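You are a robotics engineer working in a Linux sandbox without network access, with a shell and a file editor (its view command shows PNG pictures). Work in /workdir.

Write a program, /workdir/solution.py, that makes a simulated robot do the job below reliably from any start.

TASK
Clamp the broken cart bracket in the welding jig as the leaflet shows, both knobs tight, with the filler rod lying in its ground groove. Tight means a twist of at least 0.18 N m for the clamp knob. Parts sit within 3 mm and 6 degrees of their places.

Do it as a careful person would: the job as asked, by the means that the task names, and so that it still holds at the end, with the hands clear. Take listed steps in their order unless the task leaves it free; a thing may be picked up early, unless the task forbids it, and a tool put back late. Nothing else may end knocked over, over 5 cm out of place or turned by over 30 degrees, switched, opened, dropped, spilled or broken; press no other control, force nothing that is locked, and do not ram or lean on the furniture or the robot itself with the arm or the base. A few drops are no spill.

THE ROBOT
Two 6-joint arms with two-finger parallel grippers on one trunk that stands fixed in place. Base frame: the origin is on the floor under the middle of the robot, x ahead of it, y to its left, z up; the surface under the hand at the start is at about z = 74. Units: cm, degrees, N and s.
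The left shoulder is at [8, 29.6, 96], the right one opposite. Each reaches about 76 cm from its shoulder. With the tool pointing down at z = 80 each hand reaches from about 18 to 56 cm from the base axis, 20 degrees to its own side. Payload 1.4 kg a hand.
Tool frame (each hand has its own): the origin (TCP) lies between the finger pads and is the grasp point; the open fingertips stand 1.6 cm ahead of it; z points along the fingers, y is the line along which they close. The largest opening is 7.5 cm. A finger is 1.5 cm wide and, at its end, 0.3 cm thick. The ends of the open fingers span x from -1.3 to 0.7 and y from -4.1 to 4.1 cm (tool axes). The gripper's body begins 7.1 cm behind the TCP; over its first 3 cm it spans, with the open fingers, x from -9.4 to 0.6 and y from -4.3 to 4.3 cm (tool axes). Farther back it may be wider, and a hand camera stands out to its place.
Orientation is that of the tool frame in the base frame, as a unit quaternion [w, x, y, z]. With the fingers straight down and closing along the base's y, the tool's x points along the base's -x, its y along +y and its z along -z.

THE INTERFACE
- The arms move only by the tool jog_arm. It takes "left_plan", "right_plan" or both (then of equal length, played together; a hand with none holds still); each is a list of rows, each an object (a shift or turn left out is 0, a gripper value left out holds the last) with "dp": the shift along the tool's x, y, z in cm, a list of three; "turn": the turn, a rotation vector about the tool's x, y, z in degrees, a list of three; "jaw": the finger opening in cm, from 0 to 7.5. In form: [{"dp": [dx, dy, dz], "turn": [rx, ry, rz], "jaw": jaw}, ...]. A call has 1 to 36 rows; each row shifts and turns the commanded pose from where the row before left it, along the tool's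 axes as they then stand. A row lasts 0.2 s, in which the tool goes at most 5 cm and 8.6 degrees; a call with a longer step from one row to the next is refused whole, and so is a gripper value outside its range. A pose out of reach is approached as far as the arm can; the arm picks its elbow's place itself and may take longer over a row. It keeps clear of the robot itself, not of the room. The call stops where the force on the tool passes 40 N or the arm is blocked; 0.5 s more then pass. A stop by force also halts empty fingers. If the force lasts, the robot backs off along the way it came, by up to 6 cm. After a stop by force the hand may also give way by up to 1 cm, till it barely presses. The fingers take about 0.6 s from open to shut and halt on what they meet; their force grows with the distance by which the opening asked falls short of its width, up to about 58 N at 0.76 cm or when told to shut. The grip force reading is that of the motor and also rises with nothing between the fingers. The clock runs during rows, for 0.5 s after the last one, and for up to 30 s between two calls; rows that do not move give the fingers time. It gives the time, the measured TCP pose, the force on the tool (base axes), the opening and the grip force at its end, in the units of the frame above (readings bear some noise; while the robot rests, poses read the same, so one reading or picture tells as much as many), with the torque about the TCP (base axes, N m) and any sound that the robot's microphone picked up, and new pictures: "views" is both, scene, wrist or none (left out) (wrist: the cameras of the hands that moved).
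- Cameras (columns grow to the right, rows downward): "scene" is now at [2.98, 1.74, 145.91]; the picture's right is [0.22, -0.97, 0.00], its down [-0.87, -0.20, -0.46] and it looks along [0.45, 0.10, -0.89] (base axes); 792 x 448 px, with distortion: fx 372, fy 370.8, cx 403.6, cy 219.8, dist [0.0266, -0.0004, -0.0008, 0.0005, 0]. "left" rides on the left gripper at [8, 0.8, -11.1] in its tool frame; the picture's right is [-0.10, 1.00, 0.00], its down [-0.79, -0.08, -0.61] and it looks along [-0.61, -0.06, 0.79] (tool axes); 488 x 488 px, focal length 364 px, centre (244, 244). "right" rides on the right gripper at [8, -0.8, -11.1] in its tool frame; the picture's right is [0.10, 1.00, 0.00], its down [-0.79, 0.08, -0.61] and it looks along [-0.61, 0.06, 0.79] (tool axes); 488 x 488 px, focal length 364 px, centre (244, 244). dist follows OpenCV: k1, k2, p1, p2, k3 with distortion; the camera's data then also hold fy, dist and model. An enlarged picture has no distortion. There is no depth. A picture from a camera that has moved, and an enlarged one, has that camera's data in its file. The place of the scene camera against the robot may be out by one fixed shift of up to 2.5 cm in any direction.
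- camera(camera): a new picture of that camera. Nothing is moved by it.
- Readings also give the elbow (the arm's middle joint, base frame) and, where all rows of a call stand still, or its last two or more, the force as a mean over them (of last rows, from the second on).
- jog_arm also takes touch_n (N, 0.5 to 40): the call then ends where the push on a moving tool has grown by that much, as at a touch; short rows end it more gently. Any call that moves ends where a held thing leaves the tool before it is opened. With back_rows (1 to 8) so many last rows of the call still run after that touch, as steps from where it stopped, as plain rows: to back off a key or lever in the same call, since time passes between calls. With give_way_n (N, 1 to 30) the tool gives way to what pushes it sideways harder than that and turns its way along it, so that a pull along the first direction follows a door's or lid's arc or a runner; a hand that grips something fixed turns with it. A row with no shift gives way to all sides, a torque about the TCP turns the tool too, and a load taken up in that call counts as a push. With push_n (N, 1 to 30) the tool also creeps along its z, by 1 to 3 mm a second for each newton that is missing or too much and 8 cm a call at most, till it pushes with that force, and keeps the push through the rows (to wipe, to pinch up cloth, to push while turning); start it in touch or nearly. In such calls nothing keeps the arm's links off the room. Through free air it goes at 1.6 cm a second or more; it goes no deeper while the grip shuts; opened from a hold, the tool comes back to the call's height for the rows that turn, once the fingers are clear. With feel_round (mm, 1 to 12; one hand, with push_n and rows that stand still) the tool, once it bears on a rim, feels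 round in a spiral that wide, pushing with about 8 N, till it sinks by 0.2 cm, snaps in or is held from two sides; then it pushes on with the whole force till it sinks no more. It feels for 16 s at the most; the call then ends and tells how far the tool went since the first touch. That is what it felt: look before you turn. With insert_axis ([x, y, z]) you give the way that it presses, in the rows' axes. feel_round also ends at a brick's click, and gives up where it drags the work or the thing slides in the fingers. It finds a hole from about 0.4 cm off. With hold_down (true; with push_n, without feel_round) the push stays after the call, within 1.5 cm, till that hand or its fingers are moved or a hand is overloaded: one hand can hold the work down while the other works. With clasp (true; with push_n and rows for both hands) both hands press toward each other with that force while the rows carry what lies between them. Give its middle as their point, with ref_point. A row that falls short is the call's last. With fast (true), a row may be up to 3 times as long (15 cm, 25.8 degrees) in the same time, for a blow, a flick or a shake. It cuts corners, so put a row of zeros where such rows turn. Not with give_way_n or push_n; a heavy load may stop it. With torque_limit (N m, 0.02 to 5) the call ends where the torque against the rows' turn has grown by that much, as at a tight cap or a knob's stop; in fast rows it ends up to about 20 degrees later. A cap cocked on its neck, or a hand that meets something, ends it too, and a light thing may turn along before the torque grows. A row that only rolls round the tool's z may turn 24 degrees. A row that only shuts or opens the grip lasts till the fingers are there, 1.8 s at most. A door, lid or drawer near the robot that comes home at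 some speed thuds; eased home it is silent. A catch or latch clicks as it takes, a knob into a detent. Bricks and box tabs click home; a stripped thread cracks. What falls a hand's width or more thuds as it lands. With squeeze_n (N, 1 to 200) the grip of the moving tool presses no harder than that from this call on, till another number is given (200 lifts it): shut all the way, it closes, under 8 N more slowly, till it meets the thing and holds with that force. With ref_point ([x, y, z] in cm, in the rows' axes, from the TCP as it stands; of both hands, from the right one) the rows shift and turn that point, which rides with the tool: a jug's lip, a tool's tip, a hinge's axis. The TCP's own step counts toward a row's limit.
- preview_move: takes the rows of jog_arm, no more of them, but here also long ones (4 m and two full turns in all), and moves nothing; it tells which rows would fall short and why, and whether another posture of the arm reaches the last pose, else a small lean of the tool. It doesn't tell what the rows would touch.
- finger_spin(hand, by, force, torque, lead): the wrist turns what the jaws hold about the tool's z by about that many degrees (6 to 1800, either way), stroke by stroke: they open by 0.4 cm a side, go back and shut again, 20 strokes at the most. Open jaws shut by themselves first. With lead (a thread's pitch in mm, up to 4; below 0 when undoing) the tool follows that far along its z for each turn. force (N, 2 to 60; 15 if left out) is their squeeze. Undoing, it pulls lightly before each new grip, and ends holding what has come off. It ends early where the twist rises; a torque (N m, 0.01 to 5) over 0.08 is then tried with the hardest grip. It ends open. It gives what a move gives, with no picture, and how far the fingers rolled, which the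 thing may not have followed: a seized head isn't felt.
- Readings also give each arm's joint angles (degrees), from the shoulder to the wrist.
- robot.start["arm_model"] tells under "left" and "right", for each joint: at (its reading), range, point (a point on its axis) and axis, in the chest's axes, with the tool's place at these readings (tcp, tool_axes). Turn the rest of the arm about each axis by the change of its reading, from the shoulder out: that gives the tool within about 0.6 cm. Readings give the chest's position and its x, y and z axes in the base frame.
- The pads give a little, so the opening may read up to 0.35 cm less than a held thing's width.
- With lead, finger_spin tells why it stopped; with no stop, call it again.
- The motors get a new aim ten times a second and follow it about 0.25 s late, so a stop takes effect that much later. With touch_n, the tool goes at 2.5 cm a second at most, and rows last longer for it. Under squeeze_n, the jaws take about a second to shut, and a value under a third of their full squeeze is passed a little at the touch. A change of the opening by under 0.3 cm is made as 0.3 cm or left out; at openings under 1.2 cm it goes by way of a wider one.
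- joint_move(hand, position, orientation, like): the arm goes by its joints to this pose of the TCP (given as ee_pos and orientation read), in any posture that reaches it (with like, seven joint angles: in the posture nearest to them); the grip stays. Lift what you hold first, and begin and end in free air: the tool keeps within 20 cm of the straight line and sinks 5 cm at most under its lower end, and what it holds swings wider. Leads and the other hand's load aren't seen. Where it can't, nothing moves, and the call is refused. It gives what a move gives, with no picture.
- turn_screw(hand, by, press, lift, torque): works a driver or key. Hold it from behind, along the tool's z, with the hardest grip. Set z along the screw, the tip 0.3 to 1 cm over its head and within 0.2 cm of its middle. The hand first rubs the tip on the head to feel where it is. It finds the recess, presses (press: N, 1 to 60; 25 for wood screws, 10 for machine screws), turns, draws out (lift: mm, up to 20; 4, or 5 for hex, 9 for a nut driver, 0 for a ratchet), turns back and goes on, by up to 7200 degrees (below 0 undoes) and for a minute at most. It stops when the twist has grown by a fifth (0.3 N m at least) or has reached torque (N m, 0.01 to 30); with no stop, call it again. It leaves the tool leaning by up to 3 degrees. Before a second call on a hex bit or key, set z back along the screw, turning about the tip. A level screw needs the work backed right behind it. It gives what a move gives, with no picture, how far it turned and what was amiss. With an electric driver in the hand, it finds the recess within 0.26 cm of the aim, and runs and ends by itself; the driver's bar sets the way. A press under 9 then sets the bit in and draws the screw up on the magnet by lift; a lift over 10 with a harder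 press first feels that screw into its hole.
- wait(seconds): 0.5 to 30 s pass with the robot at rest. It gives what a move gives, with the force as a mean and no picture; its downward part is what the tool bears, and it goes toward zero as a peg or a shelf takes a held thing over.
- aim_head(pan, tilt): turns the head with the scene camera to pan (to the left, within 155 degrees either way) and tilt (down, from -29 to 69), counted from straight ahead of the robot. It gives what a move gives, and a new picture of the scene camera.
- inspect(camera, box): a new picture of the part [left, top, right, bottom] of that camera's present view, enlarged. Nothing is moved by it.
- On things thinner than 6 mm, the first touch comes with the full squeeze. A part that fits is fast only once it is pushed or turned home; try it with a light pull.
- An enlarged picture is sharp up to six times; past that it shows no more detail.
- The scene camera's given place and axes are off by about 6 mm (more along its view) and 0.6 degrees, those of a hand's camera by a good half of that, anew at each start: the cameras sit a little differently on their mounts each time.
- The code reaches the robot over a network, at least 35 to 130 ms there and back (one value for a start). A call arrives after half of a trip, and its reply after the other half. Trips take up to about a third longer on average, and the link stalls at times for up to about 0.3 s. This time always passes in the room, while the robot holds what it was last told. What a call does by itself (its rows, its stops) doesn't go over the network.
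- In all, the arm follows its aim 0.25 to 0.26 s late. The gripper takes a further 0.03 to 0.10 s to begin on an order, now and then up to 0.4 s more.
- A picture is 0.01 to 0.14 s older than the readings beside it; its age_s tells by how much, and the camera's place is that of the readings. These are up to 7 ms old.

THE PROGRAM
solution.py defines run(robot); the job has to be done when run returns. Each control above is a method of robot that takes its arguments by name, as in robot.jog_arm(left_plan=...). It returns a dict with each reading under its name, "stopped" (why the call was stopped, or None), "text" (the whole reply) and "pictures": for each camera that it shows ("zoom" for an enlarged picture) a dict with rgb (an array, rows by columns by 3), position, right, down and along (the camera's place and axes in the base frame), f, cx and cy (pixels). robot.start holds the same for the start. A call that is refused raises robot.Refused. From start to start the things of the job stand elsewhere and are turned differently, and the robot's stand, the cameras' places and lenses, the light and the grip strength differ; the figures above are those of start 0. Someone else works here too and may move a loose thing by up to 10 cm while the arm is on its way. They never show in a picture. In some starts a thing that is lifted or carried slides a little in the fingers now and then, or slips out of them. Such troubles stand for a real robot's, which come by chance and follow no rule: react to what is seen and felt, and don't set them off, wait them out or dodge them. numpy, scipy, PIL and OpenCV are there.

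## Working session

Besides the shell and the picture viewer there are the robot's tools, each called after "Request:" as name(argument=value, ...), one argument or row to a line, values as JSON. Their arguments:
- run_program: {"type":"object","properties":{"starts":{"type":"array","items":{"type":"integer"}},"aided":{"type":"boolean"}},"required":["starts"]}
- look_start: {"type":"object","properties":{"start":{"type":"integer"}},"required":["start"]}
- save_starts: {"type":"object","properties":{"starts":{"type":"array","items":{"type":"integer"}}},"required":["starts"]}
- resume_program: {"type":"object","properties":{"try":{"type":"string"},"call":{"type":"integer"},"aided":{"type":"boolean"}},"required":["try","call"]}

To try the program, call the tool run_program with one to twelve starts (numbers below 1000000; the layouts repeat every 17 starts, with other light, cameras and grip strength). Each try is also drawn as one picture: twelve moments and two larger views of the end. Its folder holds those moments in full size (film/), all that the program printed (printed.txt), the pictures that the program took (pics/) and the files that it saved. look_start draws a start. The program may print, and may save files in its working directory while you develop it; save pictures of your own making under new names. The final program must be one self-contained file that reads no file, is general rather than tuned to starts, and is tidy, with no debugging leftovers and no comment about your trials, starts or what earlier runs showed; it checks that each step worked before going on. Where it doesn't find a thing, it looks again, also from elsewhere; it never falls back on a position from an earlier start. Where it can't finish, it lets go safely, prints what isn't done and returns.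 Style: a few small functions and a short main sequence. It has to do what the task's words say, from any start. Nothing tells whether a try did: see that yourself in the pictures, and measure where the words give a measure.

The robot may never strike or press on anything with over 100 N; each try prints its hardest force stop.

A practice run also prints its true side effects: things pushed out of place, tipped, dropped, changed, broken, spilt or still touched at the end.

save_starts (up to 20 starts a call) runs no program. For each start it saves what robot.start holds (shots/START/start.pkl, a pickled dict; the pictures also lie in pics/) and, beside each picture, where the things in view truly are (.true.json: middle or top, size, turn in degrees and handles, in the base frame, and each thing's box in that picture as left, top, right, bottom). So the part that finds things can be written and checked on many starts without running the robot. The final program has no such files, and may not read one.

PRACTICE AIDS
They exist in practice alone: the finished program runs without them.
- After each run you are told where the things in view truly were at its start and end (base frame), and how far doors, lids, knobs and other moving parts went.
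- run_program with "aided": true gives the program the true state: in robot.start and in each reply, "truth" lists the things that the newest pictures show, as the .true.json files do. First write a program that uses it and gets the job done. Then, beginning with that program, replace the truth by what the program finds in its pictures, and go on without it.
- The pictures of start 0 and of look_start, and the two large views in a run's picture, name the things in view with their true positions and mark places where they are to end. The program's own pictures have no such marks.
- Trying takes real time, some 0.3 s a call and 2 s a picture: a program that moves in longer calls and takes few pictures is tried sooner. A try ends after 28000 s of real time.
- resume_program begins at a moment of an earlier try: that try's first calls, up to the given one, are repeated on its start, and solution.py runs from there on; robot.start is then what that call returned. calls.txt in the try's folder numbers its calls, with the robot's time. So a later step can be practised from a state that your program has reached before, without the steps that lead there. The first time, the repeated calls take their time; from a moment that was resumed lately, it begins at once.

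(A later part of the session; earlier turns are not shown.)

```bash
cd /workdir && ls && wc -l src/*
```

```text
build.py
dbg.py
dev.py
ed.py
mont.py
old
pics
res.py
runs
shots
solution.py
src
st.py
st2.py
start0
t1.py
t10.py
t11.py
t12.py
t13.py
t14.py
t15.py
t16.py
t17.py
t18.py
t2.py
t3.py
t4.py
t5.py
t6.py
t7.py
t8.py
t9.py
v
x1.py
x2.py
x3.py
x4.py
x5.py
x6.py
  102 src/a_math.py
   97 src/b_shapes.py
  136 src/c_parts.py
  174 src/d_vision.py
   94 src/e_survey.py
  184 src/f_arm.py
  147 src/g_bench.py
  214 src/h_plan.py
  180 src/i_handle.py
   62 src/j_knob.py
   66 src/k_hunt.py
  116 src/l_main.py
 1572 total
```

```bash
cd /workdir && cat src/a_*.py src/b_*.py src/c_*.py
```

```text
"""Sets up the broken cart bracket in the welding jig, in the order that the leaflet shows.

Lengths are in cm and angles in degrees. A pose is a 4 x 4 matrix; a motion is six numbers, a
rotation vector and a shift. Everything is measured by fitting edge models of the parts to pictures.
"""
import collections
import functools
import itertools

import cv2
import numpy as np
from scipy import ndimage
from scipy.spatial import ConvexHull
from scipy.spatial.transform import Rotation

TABLE = 74.0
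SIDE = {"left": 1.0, "right": -1.0}
X, Y, UP = np.eye(3)
DOWN = np.diag([-1.0, 1.0, -1.0])


class Trouble(Exception):
    """A step that did not work."""


# ---------------------------------------------------------------- poses

def rot(vector):
    return cv2.Rodrigues(np.radians(np.asarray(vector, float)))[0]


def rotvec(R):
    return Rotation.from_matrix(R).as_rotvec(degrees=True)


def pose(place=(0, 0, 0), R=None):
    T = np.eye(4)
    T[:3, 3] = place
    if R is not None:
        T[:3, :3] = R
    return T


def flat(x=0.0, y=0.0, z=0.0, yaw=0.0):
    return pose((x, y, z), rot(yaw * UP))


def inv(T):
    return pose(-T[:3, :3].T @ T[:3, 3], T[:3, :3].T)


def apply(T, points):
    return points @ T[:3, :3].T + T[:3, 3]


def moved(T, motion):
    return pose(T[:3, 3] + motion[3:], rot(motion[:3]) @ T[:3, :3])


def motion_between(A, B):
    return np.r_[rotvec(B[:3, :3] @ A[:3, :3].T), B[:3, 3] - A[:3, 3]]


def raised(T, height):
    return pose(height * UP) @ T


def heading(T):
    return bearing(T[:, 0])


def bearing(vector):
    return np.degrees(np.arctan2(vector[1], vector[0]))


def righting(direction):
    """The smallest turn that brings a direction upward."""
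    return unit(np.cross(direction, UP) + 1e-7 * X) * np.degrees(np.arccos(np.clip(unit(direction)[2], -1, 1)))


def norm(vectors):
    return np.linalg.norm(vectors, axis=-1)


def unit(vectors):
    return vectors / np.maximum(norm(vectors), 1e-9)[..., None]


def spread(turn, shift):
    """The covariance of a motion with these standard deviations."""
    return np.diag(np.r_[np.ones(3) * turn, np.ones(3) * shift] ** 2)


def tool(place, yaw=0.0, tilt=0.0, lean=0.0):
    """A tool pose: pointing down, leant sideways, tilted away from its camera, then turned."""
    return pose(place, rot([0, 0, yaw]) @ rot([0, -tilt, 0]) @ rot([lean, 0, 0]) @ DOWN)


def tool_numbers(T):
    """The place, yaw, tilt and lean of a tool pose."""
    angles = Rotation.from_matrix(T[:3, :3] @ DOWN).as_euler("ZYX", degrees=True)
    return np.r_[T[:3, 3], angles * [1, -1, 1]]
# ---------------------------------------------------------------- shapes

def circle(radius, x=0.0, y=0.0, angles=np.arange(0, 360, 15.0)):
    return np.c_[x + radius * np.cos(np.radians(angles)), y + radius * np.sin(np.radians(angles))]


def oblong(x0, x1, y0, y1, corner=0.0):
    middles = [(x1 - corner, y1 - corner), (x0 + corner, y1 - corner),
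               (x0 + corner, y0 + corner), (x1 - corner, y0 + corner)]
    arc = np.linspace(0, 90, 5 if corner else 1)
    return np.vstack([circle(corner, x, y, arc + 90 * i) for i, (x, y) in enumerate(middles)])


def level(outline, z):
    return np.c_[outline, np.full(len(outline), z)]


class Shape:
    """Points along the edges of a thing, and the convex solids that it is made of.

    A row of `edges` holds a place, the edge's direction, the normals of its two faces, whether it
    is a sharp crease, and the length that it stands for. A solid is its corners and its planes.
    """

    def __init__(self, edges=np.zeros((0, 14)), solids=()):
        self.edges, self.solids = edges, list(solids)

    def __add__(self, other):
        return Shape(np.vstack([self.edges, other.edges]), self.solids + other.solids)

    def at(self, T):
        edges = self.edges.copy()
        edges[:, :12] = (edges[:, :12].reshape(-1, 3) @ T[:3, :3].T).reshape(-1, 12)
        edges[:, :3] += T[:3, 3]
        back = inv(T)
        return Shape(edges, [(apply(T, corners), planes @ back) for corners, planes in self.solids])

    def corners(self):
        return np.vstack([corners for corners, _ in self.solids])

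    def middle(self):
        return (self.corners().min(0) + self.corners().max(0)) / 2

    def hides(self, points, eye, margin):
        """Which points lie behind the shape, grown by the margin, as seen from the eye."""
        hidden = np.zeros(len(points), bool)
        sight = unit(points - eye)
        for corners, planes in self.solids:
            middle = corners.mean(0)
            miss = (middle - eye) @ (middle - eye) - (sight @ (middle - eye)) ** 2
            near = np.flatnonzero(~hidden & (miss < (norm(corners - middle).max() + 0.3) ** 2))
            outside = points[near] @ planes[:, :3].T + planes[:, 3] - margin
            rate = (eye - points[near]) @ planes[:, :3].T + 1e-9
            crossing = -outside / rate
            hidden[near] = np.where(rate < 0, crossing, 0).max(1) < np.where(rate > 0, crossing, 1).min(1)
        return hidden


def edge(a, b, face, other_face, crease=True, spacing=0.15):
    length = norm(b - a)
    count = int(length / spacing) + 1
    places = a + np.outer((np.arange(count) + 0.5) / count, b - a)
    return np.c_[places, np.tile(np.r_[unit(b - a), face, other_face, crease, length / count], (count, 1))]


def skin(*rings, foot=True):
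    """The edges of a surface through closed rings, from the lowest to the highest."""
    bands = [unit(np.cross(np.roll(a, -1, 0) - a, b - a)) for a, b in zip(rings, rings[1:])]
    count = len(rings[0])
    faces = [np.tile(-UP, (count, 1)), *bands, np.tile(UP, (count, 1))]
    rows = []
    for (k, ring), i in itertools.product(enumerate(rings), range(count)):
        face, above, beside = faces[k][i], faces[k + 1][i], faces[k][i - 1]
        if k or foot:
            rows.append(edge(ring[i], ring[(i + 1) % count], face, above, face @ above < 0.8))
        if k:
            rows.append(edge(rings[k - 1][i], ring[i], face, beside, face @ beside < 0.7))
    return Shape(np.vstack(rows))


def solid(*rings):
    corners = np.vstack(rings)
    return Shape(solids=[(corners, np.unique(ConvexHull(corners).equations.round(4), axis=0))])


def convex(*rings, foot=True):
    return skin(*rings, foot=foot) + solid(*rings)


def prism(outline, bottom, top, foot=True):
    return convex(level(outline, bottom), level(outline, top), foot=foot)


def rim(outline, z):
    """The edge of a hole in a level face."""
    ring = level(outline, z)
    return Shape(np.vstack([edge(a, b, UP, UP) for a, b in zip(ring, np.roll(ring, -1, 0))]))
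# ---------------------------------------------------------------- the jig and its parts

PLATE, BOSS = 1.65, 2.34                      # heights of the jig's plate and of its bosses
PIN_X, PIN_Y = -1.15, 8.6
STUD_X, DOWEL_X, POST_Y = 2.07, 4.7, 4.245
STUD_TOP, DOWEL_TOP = 6.23, 5.95


def post(radius, tip_radius, taper, x, y, bottom, top):
    return convex(level(circle(radius, x, y), bottom), level(circle(radius, x, y), top - taper),
                  level(circle(tip_radius, x, y), top), foot=False)


def jig_shape():
    shape = prism(oblong(-6.7, 6.7, -13.62, 13.62, 0.6), 0, PLATE) + rim(oblong(-4.3, 1.95, -1.7, 1.7), PLATE)
    for s in (1, -1):
        shape += prism(circle(1.525, PIN_X, s * PIN_Y), PLATE, BOSS, foot=False)
        shape += rim(circle(0.66, PIN_X, s * PIN_Y), BOSS)
        shape += post(0.39, 0.3, 0.1, STUD_X, s * POST_Y, PLATE, STUD_TOP)
        shape += post(0.3, 0.15, 0.25, DOWEL_X, s * POST_Y, PLATE, DOWEL_TOP)
    return shape


def half_shape(head):
    """Half of the bracket: a head around the origin, and a bevelled shank along -y."""
    def rings(outline):
        return [level(np.vstack([outline, [-1.47, -length], [1.47, -length]]), z)
                for length, z in ((8.55, 0), (8.55, 1.585), (8.13, 2))]

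    return (skin(*rings(head)) + rim(circle(0.66), 2) + solid(level(head, 0), level(head, 2))
            + solid(*rings([[1.47, 0], [-1.47, 0]])))


def knob_shape():
    angles = np.arange(0, 360, 9.0)
    star = circle(1, angles=angles) * (1.637 + 0.193 * np.cos(np.radians(5 * angles)))[:, None]
    shape = skin(level(star, 1.15), level(star, 2.07), level(0.872 * star, 2.3)) + prism(circle(0.88), 0, 1.15)
    for k in range(5):
        lobe = np.vstack([star[np.arange(8 * k - 4, 8 * k + 5)], [0, 0]])
        shape += solid(level(lobe, 1.15), level(lobe, 2.07), level(0.872 * lobe, 2.3))
    return shape


def rest_shape():
    shape = prism(oblong(-3.4, 3.4, -1.5, 1.5), 0, 0.3)
    for x in (-2.22, 2.22):
        shape += prism(oblong(x - 0.4, x + 0.4, -1.5, 1.5), 0.3, 1.4, foot=False)
        for y in (-0.5, 0.5):
            shape += prism(oblong(x - 0.4, x + 0.4, y - 0.15, y + 0.15), 1.4, 1.7, foot=False)
    return shape


def finger_shape(s):
    rings = [level(oblong(-0.706 - 0.728 * (1.644 - z), front, *sorted([s * 0.03, s * (0.03 + thick)])), z)
             for z, front, thick in ((-5, 0.6, 2.35), (-1.127, 0.614, 0.714), (1.644, 0.554, 0.265))]
    shape = skin(*rings, foot=False) + solid(*rings[:2]) + solid(*rings[1:])
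    shape.edges[:, 12] = 0
    return shape


SQUARE = oblong(-2.41, 2.41, -2.03, 2.42, 0.43)
SHAPES = {
    "jig": jig_shape(),
    "block": prism(oblong(-3, 3, -1.6, 1.6), 0, 2),
    "pin": convex(*[level(circle(r), z) for r, z in ((0.45, 0), (0.6, 0.15), (0.6, 5.25), (0.45, 5.4))]),
    "heel": prism(oblong(-0.79, 0.79, -6, 6, 0.2), 0, 2.8)
            + rim(circle(0.36, 0, POST_Y), 2.8) + rim(circle(0.36, 0, -POST_Y), 2.8),
    "round": half_shape(circle(2.25, angles=np.linspace(-49.2, 229.2, 32))),
    "square": half_shape(np.vstack([[1.47, -2.03], SQUARE[15:], SQUARE[:15], [-1.47, -2.03]])),
    "strap": prism(oblong(-4.24, 3.52, -1.08, 1.08, 0.385), 0, 1)
             + rim(circle(0.47), 1) + rim(circle(0.37, DOWEL_X - STUD_X), 1),
    "knob": knob_shape(),
    "rod": prism(circle(0.25), -3.5, 3.5).at(pose((0, 0, 0.25), rot([0, 90, 0]))),
    "pin block": prism(oblong(-2, 2, -4.2, 4.2), 0, 2.3),
    "rod rest": rest_shape(),
}
PERIOD = {"block": 180, "pin": 15, "heel": 180, "knob": 72, "rod": 180, "pin block": 180, "rod rest": 180}
COLOUR = {"block": "copper", "heel": "blue", "strap": "red"}
HOLDERS = {"pin block": ("pin", [flat(0, 2.2, 0.5), flat(0, -2.2, 0.5)]), "rod rest": ("rod", [flat(z=1.4)])}
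# Where the fingers take a part, the line along which they close, and a price. Dear grips only move it about.
DEAR = 2
SHANK_GRIPS = [((0, -5, 1.15), X, 1.3), ((0, -7.4, 1.15), X, 1.8), ((0, -2.5, 1), UP, DEAR)]
GRIPS = {
    "block": [((0, 0, 1.85), Y, 0), ((0, 0, 1.85), X, 1.5), ((0, 0, 1), X, DEAR),
              ((-1.5, 0, 1), Y, DEAR), ((-1.5, 0, 1), UP, DEAR)],
    "pin": [((0, 0, 3.95), axis, 0) for axis in level(circle(1)[:12], 0)] + [((0, 0, z), Y, DEAR) for z in (1.2, 2.6)],
    "heel": [((0, y, 1.95), X, abs(y) / 3) for y in (0, -2, 2, -4.5, 4.5)] + [((0, y, 1.4), UP, DEAR) for y in (-4, 0, 4)],
    "round": [((0, 0, 1.15), rot(yaw * UP) @ X, abs(yaw) / 30) for yaw in (0, -15, 15, -30, 30)] + SHANK_GRIPS,
    "square": [((0, -0.8, 1.15), X, 0), ((0, 1, 1.15), X, 0.7)] + SHANK_GRIPS,
    "strap": [((x, 0, 0.95), Y, abs(x) / 3) for x in (0, -1.8, 1.5, -3.2, 2.6)] + [((-2.5, 0, 0.5), UP, DEAR)],
    "knob": [((0, 0, 1.75), rot(yaw * UP) @ X, 0) for yaw in range(0, 180, 36)] + [((0, 0, 1.65), Y, DEAR)],
    "rod": [((x, 0, 0.25), Y, DEAR * (x != 0)) for x in (0, -1.2, 1.2, -2.6, 2.6)],
}
# The directions in a part that may point upward when it has fallen over.
FALLEN = {"block": [Y, -X], "pin": [X], "heel": [X, Y], "strap": [Y, -X], "knob": [-UP, X, 0.874 * X + 0.486 * UP],
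          "round": [-UP, Y, 0.1 * Y + X, 0.1 * Y - X], "square": [-UP, Y, 0.13 * Y + X, 0.13 * Y - X]}
# The leaflet's steps: a part, its pose in the jig, and the height at which it first meets the jig.
STEPS = [
    ("block", flat(-1.17, 0, 0.34), PLATE),
    ("pin", flat(PIN_X, -PIN_Y, 0.4), BOSS),
    ("pin", flat(PIN_X, PIN_Y, 0.4), BOSS),
    ("heel", flat(DOWEL_X, 0, PLATE), DOWEL_TOP),
    ("round", flat(PIN_X, PIN_Y, BOSS), 5.8),
    ("square", flat(PIN_X, -PIN_Y, BOSS, 180), 5.8),
    ("strap", flat(STUD_X, POST_Y, 4.42), STUD_TOP),
    ("strap", flat(STUD_X, -POST_Y, 4.42), STUD_TOP),
    ("knob", flat(STUD_X, POST_Y, 5.45), STUD_TOP),
    ("knob", flat(STUD_X, -POST_Y, 5.45), STUD_TOP),
    ("rod", flat(PIN_X, 0, 3.97), 4.34),
]
RELEASE = {"block": 0.35, "knob": 0.65, "rod": 0.45}    # how far over its place the hand stops lowering a part
STROKE, PITCH = 72, 0.125                               # a knob's turn from lobe to lobe, and its thread
FINGERS = {s: finger_shape(s) for s in (1, -1)}
PALM = (solid(level(oblong(-5.6, 0.6, -4.3, 4.3), -5), level(oblong(-9.4, 0.6, -4.3, 4.3), -7.1),
              level(oblong(-9.4, 0.6, -5, 5), -12))
        + solid(level(circle(3.6, -4.4), -12), level(circle(3.6, -4.4), -20)))
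CAMERA_BOX = solid(level(oblong(1, 10.5, -2.8, 2.8), -13.5), level(oblong(6, 10.5, -2.8, 2.8), -9))


def fingers(opening):
    return FINGERS[1].at(pose((0, opening / 2, 0))) + FINGERS[-1].at(pose((0, -opening / 2, 0)))


def rests(kind, fallen=True):
    """The poses in which a thing lies on the ground around the origin: upright, or also fallen over."""
    for up in [UP] + FALLEN.get(kind, []) * int(fallen):
        T = pose(R=rot(righting(up)))
        shape = SHAPES[kind].at(T)
        yield pose(-np.r_[shape.middle()[:2], shape.corners()[:, 2].min()]) @ T


def levelled(kind, T):
    """A thing's pose turned about its middle to the nearest way in which it can lie."""
    up = max((T[:3, :3] @ rest[2, :3] for rest in rests(kind)), key=lambda up: up[2])
    middle = apply(T, SHAPES[kind].middle())
    return pose(middle, rot(righting(up))) @ pose(-middle) @ T
```

```bash
cd /workdir && cat src/d_*.py src/e_*.py
```

```text
# ---------------------------------------------------------------- pictures

BORDER = 150


class View:
    """A picture, the pose of its camera, and the shape of what is known to stand in the way."""

    def __init__(self, picture, camera=None):
        self.image = cv2.GaussianBlur(picture["rgb"].astype(np.float32), (0, 0), 0.7)
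        self.gain = 150 / max(float(np.percentile(self.image, 95)), 30)
        self.image *= self.gain
        self.size = np.array(self.image.shape[1::-1])
        self.focal, self.centre = picture["f"], np.array([picture["cx"], picture["cy"]]) - 0.5
        self.camera = camera_pose(picture) if camera is None else camera
        self.screen = Shape()
        self.maps = []

    def pixels(self, points):
        ahead = apply(inv(self.camera), points)
        return self.centre + self.focal * ahead[..., :2] / np.maximum(ahead[..., 2:], 1e-3)

    def ground(self, pixel, z):
        """The point at height z that a pixel shows."""
        ray = self.camera[:3, :3] @ np.r_[(pixel - self.centre) / self.focal, 1]
        return self.camera[:3, 3] + ray * (z - self.camera[2, 3]) / ray[2]

    def colours(self, pixels):
        pixels = pixels.astype(np.float32)
        return cv2.remap(self.image, pixels[..., 0], pixels[..., 1], cv2.INTER_LINEAR, borderMode=cv2.BORDER_REPLICATE)

    def inside(self, pixels, border=3):
        return ((pixels > border) & (pixels < self.size - 1 - border)).all(-1)

    def scale(self, point):
        """Pixels to the cm at this point."""
        return self.focal / norm(point - self.camera[:3, 3])

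    def visible(self, shape, others=Shape()):
        """The rows of the shape's edges that show in the picture."""
        edges, eye = shape.edges, self.camera[:3, 3]
        sight = eye - edges[:, :3]
        first, second = (sight * edges[:, 6:9]).sum(1) > 0, (sight * edges[:, 9:12]).sum(1) > 0
        edges = edges[((first ^ second) | (first & (edges[:, 12] > 0))) & self.inside(self.pixels(edges[:, :3]))]
        for screen, margin in ((shape, -0.03), (others, -0.03), (self.screen, 0.1)):
            edges = edges[~screen.hides(edges[:, :3], eye, margin)]
        return edges

    def trace(self, edges, T=np.eye(4)):
        """The places, pixels, picture normals and weights of edge rows at pose T."""
        points = apply(T, edges[:, :3])
        pixels = self.pixels(points)
        along = 100 * (self.pixels(points + 0.01 * edges[:, 3:6] @ T[:3, :3].T) - pixels)
        return points, pixels, unit(along) @ [[0, 1], [-1, 0]], np.minimum(norm(along) * edges[:, 13] / 3, 1)

    def find_edges(self, pixels, normals, reach):
        """How many pixels along each normal the picture's edge lies, and how clear it is (0 to 1)."""
        steps = np.arange(-int(reach) - 3, int(reach) + 4)
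        lines = pixels[:, None] + steps[:, None] * normals[:, None]
        sideways = (normals @ [[0, -1], [1, 0]])[:, None]
        profile = sum(self.colours(lines + s * sideways) for s in (-1.5, 0, 1.5)) / 3
        slope = norm(profile[:, 2:] - profile[:, :-2]) / np.sqrt(3)
        before, here, after = slope[:, :-2], slope[:, 1:-1], slope[:, 2:]
        peaks = np.where((here >= before) & (here > after), here, 0)
        best = np.arange(len(pixels)), (peaks * np.exp(-1.4 * (steps[2:-2] / reach) ** 2)).argmax(1)
        between = (after - before)[best] / np.maximum(2 * (2 * here - before - after)[best], 1e-3)
        return steps[2:-2][best[1]] + np.clip(between, -0.5, 0.5), peaks[best] ** 2 / (peaks[best] ** 2 + 64)

    def edge_maps(self):
        """How much each pixel looks like an edge, for eight directions, with a border around the picture."""
        if not self.maps:
            image = cv2.GaussianBlur(self.image, (0, 0), 0.8)
            dx, dy = cv2.Sobel(image, -1, 1, 0) / 4, cv2.Sobel(image, -1, 0, 1) / 4
            slopes = [norm(dx * c + dy * s) for c, s in circle(1, angles=np.arange(8) * 22.5).astype(np.float32)]
            clear = [np.maximum(slopes[k] - slopes[k - 4], 0) ** 2 for k in range(8)]
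            self.maps = [np.pad(cv2.GaussianBlur(m / (m + 150), (0, 0), 1.5), BORDER, constant_values=0.1) for m in clear]
        return self.maps

    def best_shift(self, edges, reach):
        """The shift in pixels that lays the most of these edge rows on edges of the picture, and its score."""
        _, pixels, normals, weights = self.trace(edges[::1 + len(edges) // 250])
        maps, reach = self.edge_maps(), min(reach, BORDER)
        directions = np.round(np.arctan2(normals[:, 1], normals[:, 0]) * 8 / np.pi).astype(int) % 8
        corners, total = pixels.round().astype(int) + BORDER - reach, np.zeros((2 * reach + 1,) * 2, np.float32)
        for (u, v), direction, weight in zip(corners.tolist(), directions.tolist(), weights.tolist()):
            total += weight * maps[direction][v:v + 2 * reach + 1, u:u + 2 * reach + 1]
        _, score, _, place = cv2.minMaxLoc(total)
        return np.array(place) - reach, score / (weights.sum() + 1)


def camera_pose(picture):
    axes = np.array([picture["right"], picture["down"], picture["along"]]).T
    return pose(picture["position"], Rotation.from_matrix(axes).as_matrix())


def fit(shape, expected, views, covariance, reach=0.4, others=Shape(), start=None):
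    """Lay the shape's edges on those of the pictures, near a pose that is known with that covariance.

    Gives the pose, the share of the edges that agree, and the information that the pictures hold.
    """
    T, prior = expected if start is None else start, np.linalg.inv(covariance)
    for step, narrowing in enumerate((1, 1, 0.7, 0.5, 0.35, 0.25, 0.15, 0.1, 0.1)):
        if step in (0, 3):
            seen = [Shape(view.visible(shape.at(T), others)).at(inv(T)).edges for view in views]
        information, pull, agreeing, total = np.zeros((6, 6)), prior @ motion_between(T, expected), 0, 5
        for view, edges in zip(views, seen):
            if len(edges):
                points, pixels, normals, weights = view.trace(edges, T)
                span = max(2.5, reach * narrowing * view.scale(points.mean(0)))
                offsets, clear = view.find_edges(pixels, normals, span)
                rates = 100 * ((view.pixels(points[:, None] + 0.01 * np.eye(3)) - pixels[:, None]) * normals[:, None]).sum(2)
                slopes = np.c_[np.radians(np.cross(points - T[:3, 3], rates)), rates]
                trust = weights * clear / (1 + (2 * offsets / span) ** 2) ** 2
                information += slopes.T @ (slopes * trust[:, None])
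                pull += slopes.T @ (trust * offsets)
                agreeing, total = agreeing + weights @ (clear * (abs(offsets) < 1.5)), total + weights.sum()
        T = moved(T, np.linalg.solve(information + prior, pull))
    return T, agreeing / total, information


def sweep(shape, expected, view, covariance, distance, turns=(0,), others=Shape()):
    """Like fit, for a shape that may be that far off across the picture, and turned in it."""
    place, sight = expected[:3, 3], unit(expected[:3, 3] - view.camera[:3, 3])
    depth, starts = apply(inv(view.camera), place)[2], [expected]
    for turn in turns:
        T = moved(expected, np.r_[turn * sight, 0, 0, 0])
        edges = view.visible(shape.at(T), others)
        if len(edges):
            shift, _ = view.best_shift(edges, int(distance * view.scale(place)))
            starts.append(pose(view.camera[:3, :2] @ shift * depth / view.focal) @ T)
    fits = [fit(shape, expected, [view], covariance, 0.3 + distance / 10, others, T) for T in starts]
    return max(fits, key=lambda result: result[1])


def fuse(shape, expected, views, covariance, distance, others=Shape(), slack=0.05):
    """Like sweep for several pictures, whose cameras may each be off by the slack. Gives the pose and its score."""
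    T, opinions = expected, {}
    for view in views + views:
        if view in opinions:
            seen, score, information = fit(shape, T, [view], spread(2, 0.2), 0.25, others)
        else:
            seen, score, information = sweep(shape, T, view, covariance, distance, others=others)
        sight = np.r_[0, 0, 0, seen[:3, 3] - view.camera[:3, 3]] / 200
        doubt = np.linalg.inv(information / 6 + 1e-3 * np.eye(6)) + spread(0.3, slack) + np.outer(sight, sight)
        opinions[view] = seen, np.linalg.inv(doubt), score
        weighed = [(expected, np.linalg.inv(covariance), 0), *opinions.values()]
        pull = sum(weight @ motion_between(T, seen) for seen, weight, _ in weighed)
        T = moved(T, np.linalg.solve(sum(weight for _, weight, _ in weighed), pull))
    return T, np.mean([score for _, _, score in opinions.values()])


def search(shape, period, view, place, reach):
    """The likeliest poses, at any heading, of a shape that lies within reach of a place on the table."""
    middle, scale = shape.middle(), view.scale(np.r_[place, TABLE])
    step = np.degrees(5 / (scale * norm(shape.corners() - middle)[..., None].max()))
    pixel = view.pixels(np.r_[place, TABLE])
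    found = []
    for yaw in np.linspace(0, period, int(period / step) + 1, endpoint=False):
        def showing_at(pixel):
            return flat(*view.ground(pixel, TABLE + middle[2]), yaw) @ pose(-middle)

        edges = view.visible(shape.at(showing_at(pixel)))
        if len(edges) > 10:
            shift, score = view.best_shift(edges, int(reach * scale))
            found.append((score, showing_at(pixel + shift)))
    return sorted(found, key=lambda item: -item[0])


def enlarge(robot, camera, whole, point, width):
    """A new picture of what lies within this width around a point, out of a camera's whole view."""
    size = whole.size * np.clip(width * whole.scale(point) / whole.size[1], 1 / 6, 1)
    corner = np.clip(whole.pixels(point) - size / 2, 0, whole.size - size)
    box = [int(round(n)) for n in (*corner, *(corner + size))]
    return robot.inspect(camera=camera, box=box)["pictures"]["zoom"]
# ---------------------------------------------------------------- the table as the head sees it

CELL = 0.25
CORNER = np.array([0.0, -66.0])
CELLS = np.stack(np.mgrid[CORNER[0]:92:CELL, CORNER[1]:66:CELL], -1)
NEAR = norm(abs(CELLS) - (6, 30)) < 80    # the cells that an arm may get to
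TINTS = {"wood": (0, 0), "red": (0.62, -0.2), "copper": (0.32, -0.28), "blue": (-0.57, 0.68),
         "grey": (-0.16, 0.31), "green": (-0.85, -0.3)}
ON_TABLE = spread([0.01, 0.01, 4], [0.5, 0.5, 0.02])


def cells_under(points):
    mask = np.zeros(CELLS.shape[:2], np.uint8)
    hull = cv2.convexHull(((points[:, 1::-1] - CORNER[::-1]) * 16 / CELL).round().astype(np.int32))
    return cv2.fillConvexPoly(mask, hull, 1, shift=4) > 0


def height_map(shape):
    heights = np.full(CELLS.shape[:2], TABLE)
    for corners, _ in shape.solids:
        cells = cells_under(corners)
        heights[cells] = np.maximum(heights[cells], corners[:, 2].max())
    return heights


def grown(mask, distance):
    return cv2.distanceTransform((~mask).astype(np.uint8), cv2.DIST_L2, 3) * CELL <= distance


class Overview:
    """Pictures of the whole table, and the colour of each of its cells."""

    def __init__(self, views):
        self.views, self.eye = views, views[0].camera[:3, 3]
        points = np.dstack([CELLS, np.full(CELLS.shape[:2], TABLE)])
        rgb = np.zeros(points.shape, np.float32)
        for view in views:
            pixels = view.pixels(points)
            rgb = np.where(view.inside(pixels, 1)[..., None], view.colours(pixels) / view.gain, rgb)
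        logs = np.log(cv2.GaussianBlur(rgb, (0, 0), 0.6) + 4)
        tint = logs[..., ::2] - logs[..., 1:2]
        middle = (abs(CELLS - (44, 0)) < (14, 40)).all(-1)
        tint -= np.median(tint[middle], 0)
        nearest = norm(tint[..., None, :] - np.array(list(TINTS.values()))).argmin(-1)
        self.masks = {name: nearest == k for k, name in enumerate(TINTS)}
        plain = ((norm(cv2.GaussianBlur(tint, (0, 0), 1)) < 0.13)
                 & (ndimage.gaussian_gradient_magnitude(logs[..., 1], 2) < 0.035))
        patches, _ = ndimage.label(~grown(~plain, 0.3))
        bright = logs[..., 1] > np.median(logs[middle, 1]) - 0.25
        table = np.bincount(patches[bright], minlength=patches.max() + 1) * CELL ** 2 > 60
        self.bare = grown(table[patches] & (patches > 0), 0.8)

    def covered_by(self, shape):
        """The cells that the shape hides from the head."""
        def cast(points):
            return self.eye + (points - self.eye) * (TABLE - self.eye[2]) / (points[:, 2:] - self.eye[2])

        return np.any([cells_under(cast(corners)) for corners, _ in shape.solids], axis=0)

    def view_of(self, point):
        return min(self.views, key=lambda view: abs(view.pixels(point) / view.size - 0.5).max())

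    def spots(self, mask, size):
        """The middles of the patches of a mask that are about this wide."""
        def share(cells, width):
            return cv2.GaussianBlur(cells.astype(np.float32), (0, 0), width / CELL, borderType=cv2.BORDER_REPLICATE)

        density = share(mask, size / 2) - share(mask, 2 * size)
        peaks = (density == ndimage.maximum_filter(density, int(2 * size / CELL))) & (density > 0.1)
        return CELLS[peaks & (share(self.bare, 2 * size) > 0.35) & NEAR]

    def find(self, kind, shape, taken):
        """The pose of a thing that stands upright on the table outside the taken cells, or None."""
        colour = ~self.bare if kind in HOLDERS else self.masks[COLOUR.get(kind, "grey")]
        best = (0.55, None)
        for spot in self.spots(colour & ~grown(taken, 0.4), 2):
            view = self.view_of(np.r_[spot, TABLE])
            for _, T in search(shape, PERIOD.get(kind, 360), view, spot, 3.2)[:2]:
                T, score, _ = fit(shape, T, self.views, ON_TABLE)
                cells = self.covered_by(shape.at(T))
                if score > best[0] and taken[cells].mean() < 0.3 and colour[cells].mean() > 0.4:
                    best = (score, T)
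        DBG('   found', kind, best[0], None if best[1] is None else (best[1][:2, 3], round(heading(best[1]))))
        return best[1]

    def clutter(self, known):
        """A safe height for every cell, for what stands there besides the known things."""
        unknown = ~self.bare & ~grown(known, 1.3)
        unknown = grown(~grown(~unknown, 0.6), 0.8)
        wide = grown(~grown(~unknown, 7), 10) & unknown
        heights = TABLE + np.where(wide, 40.0, np.where(unknown, 6.0, 0.0))
        front = (self.bare[:, abs(CELLS[0, :, 1]) < 30].mean(1) > 0.3).argmax() + int(1.5 / CELL)
        heights[:front] = TABLE + 40 * wide[front + int(4 / CELL)] * (abs(CELLS[0, :, 1]) > 40)
        return heights
```

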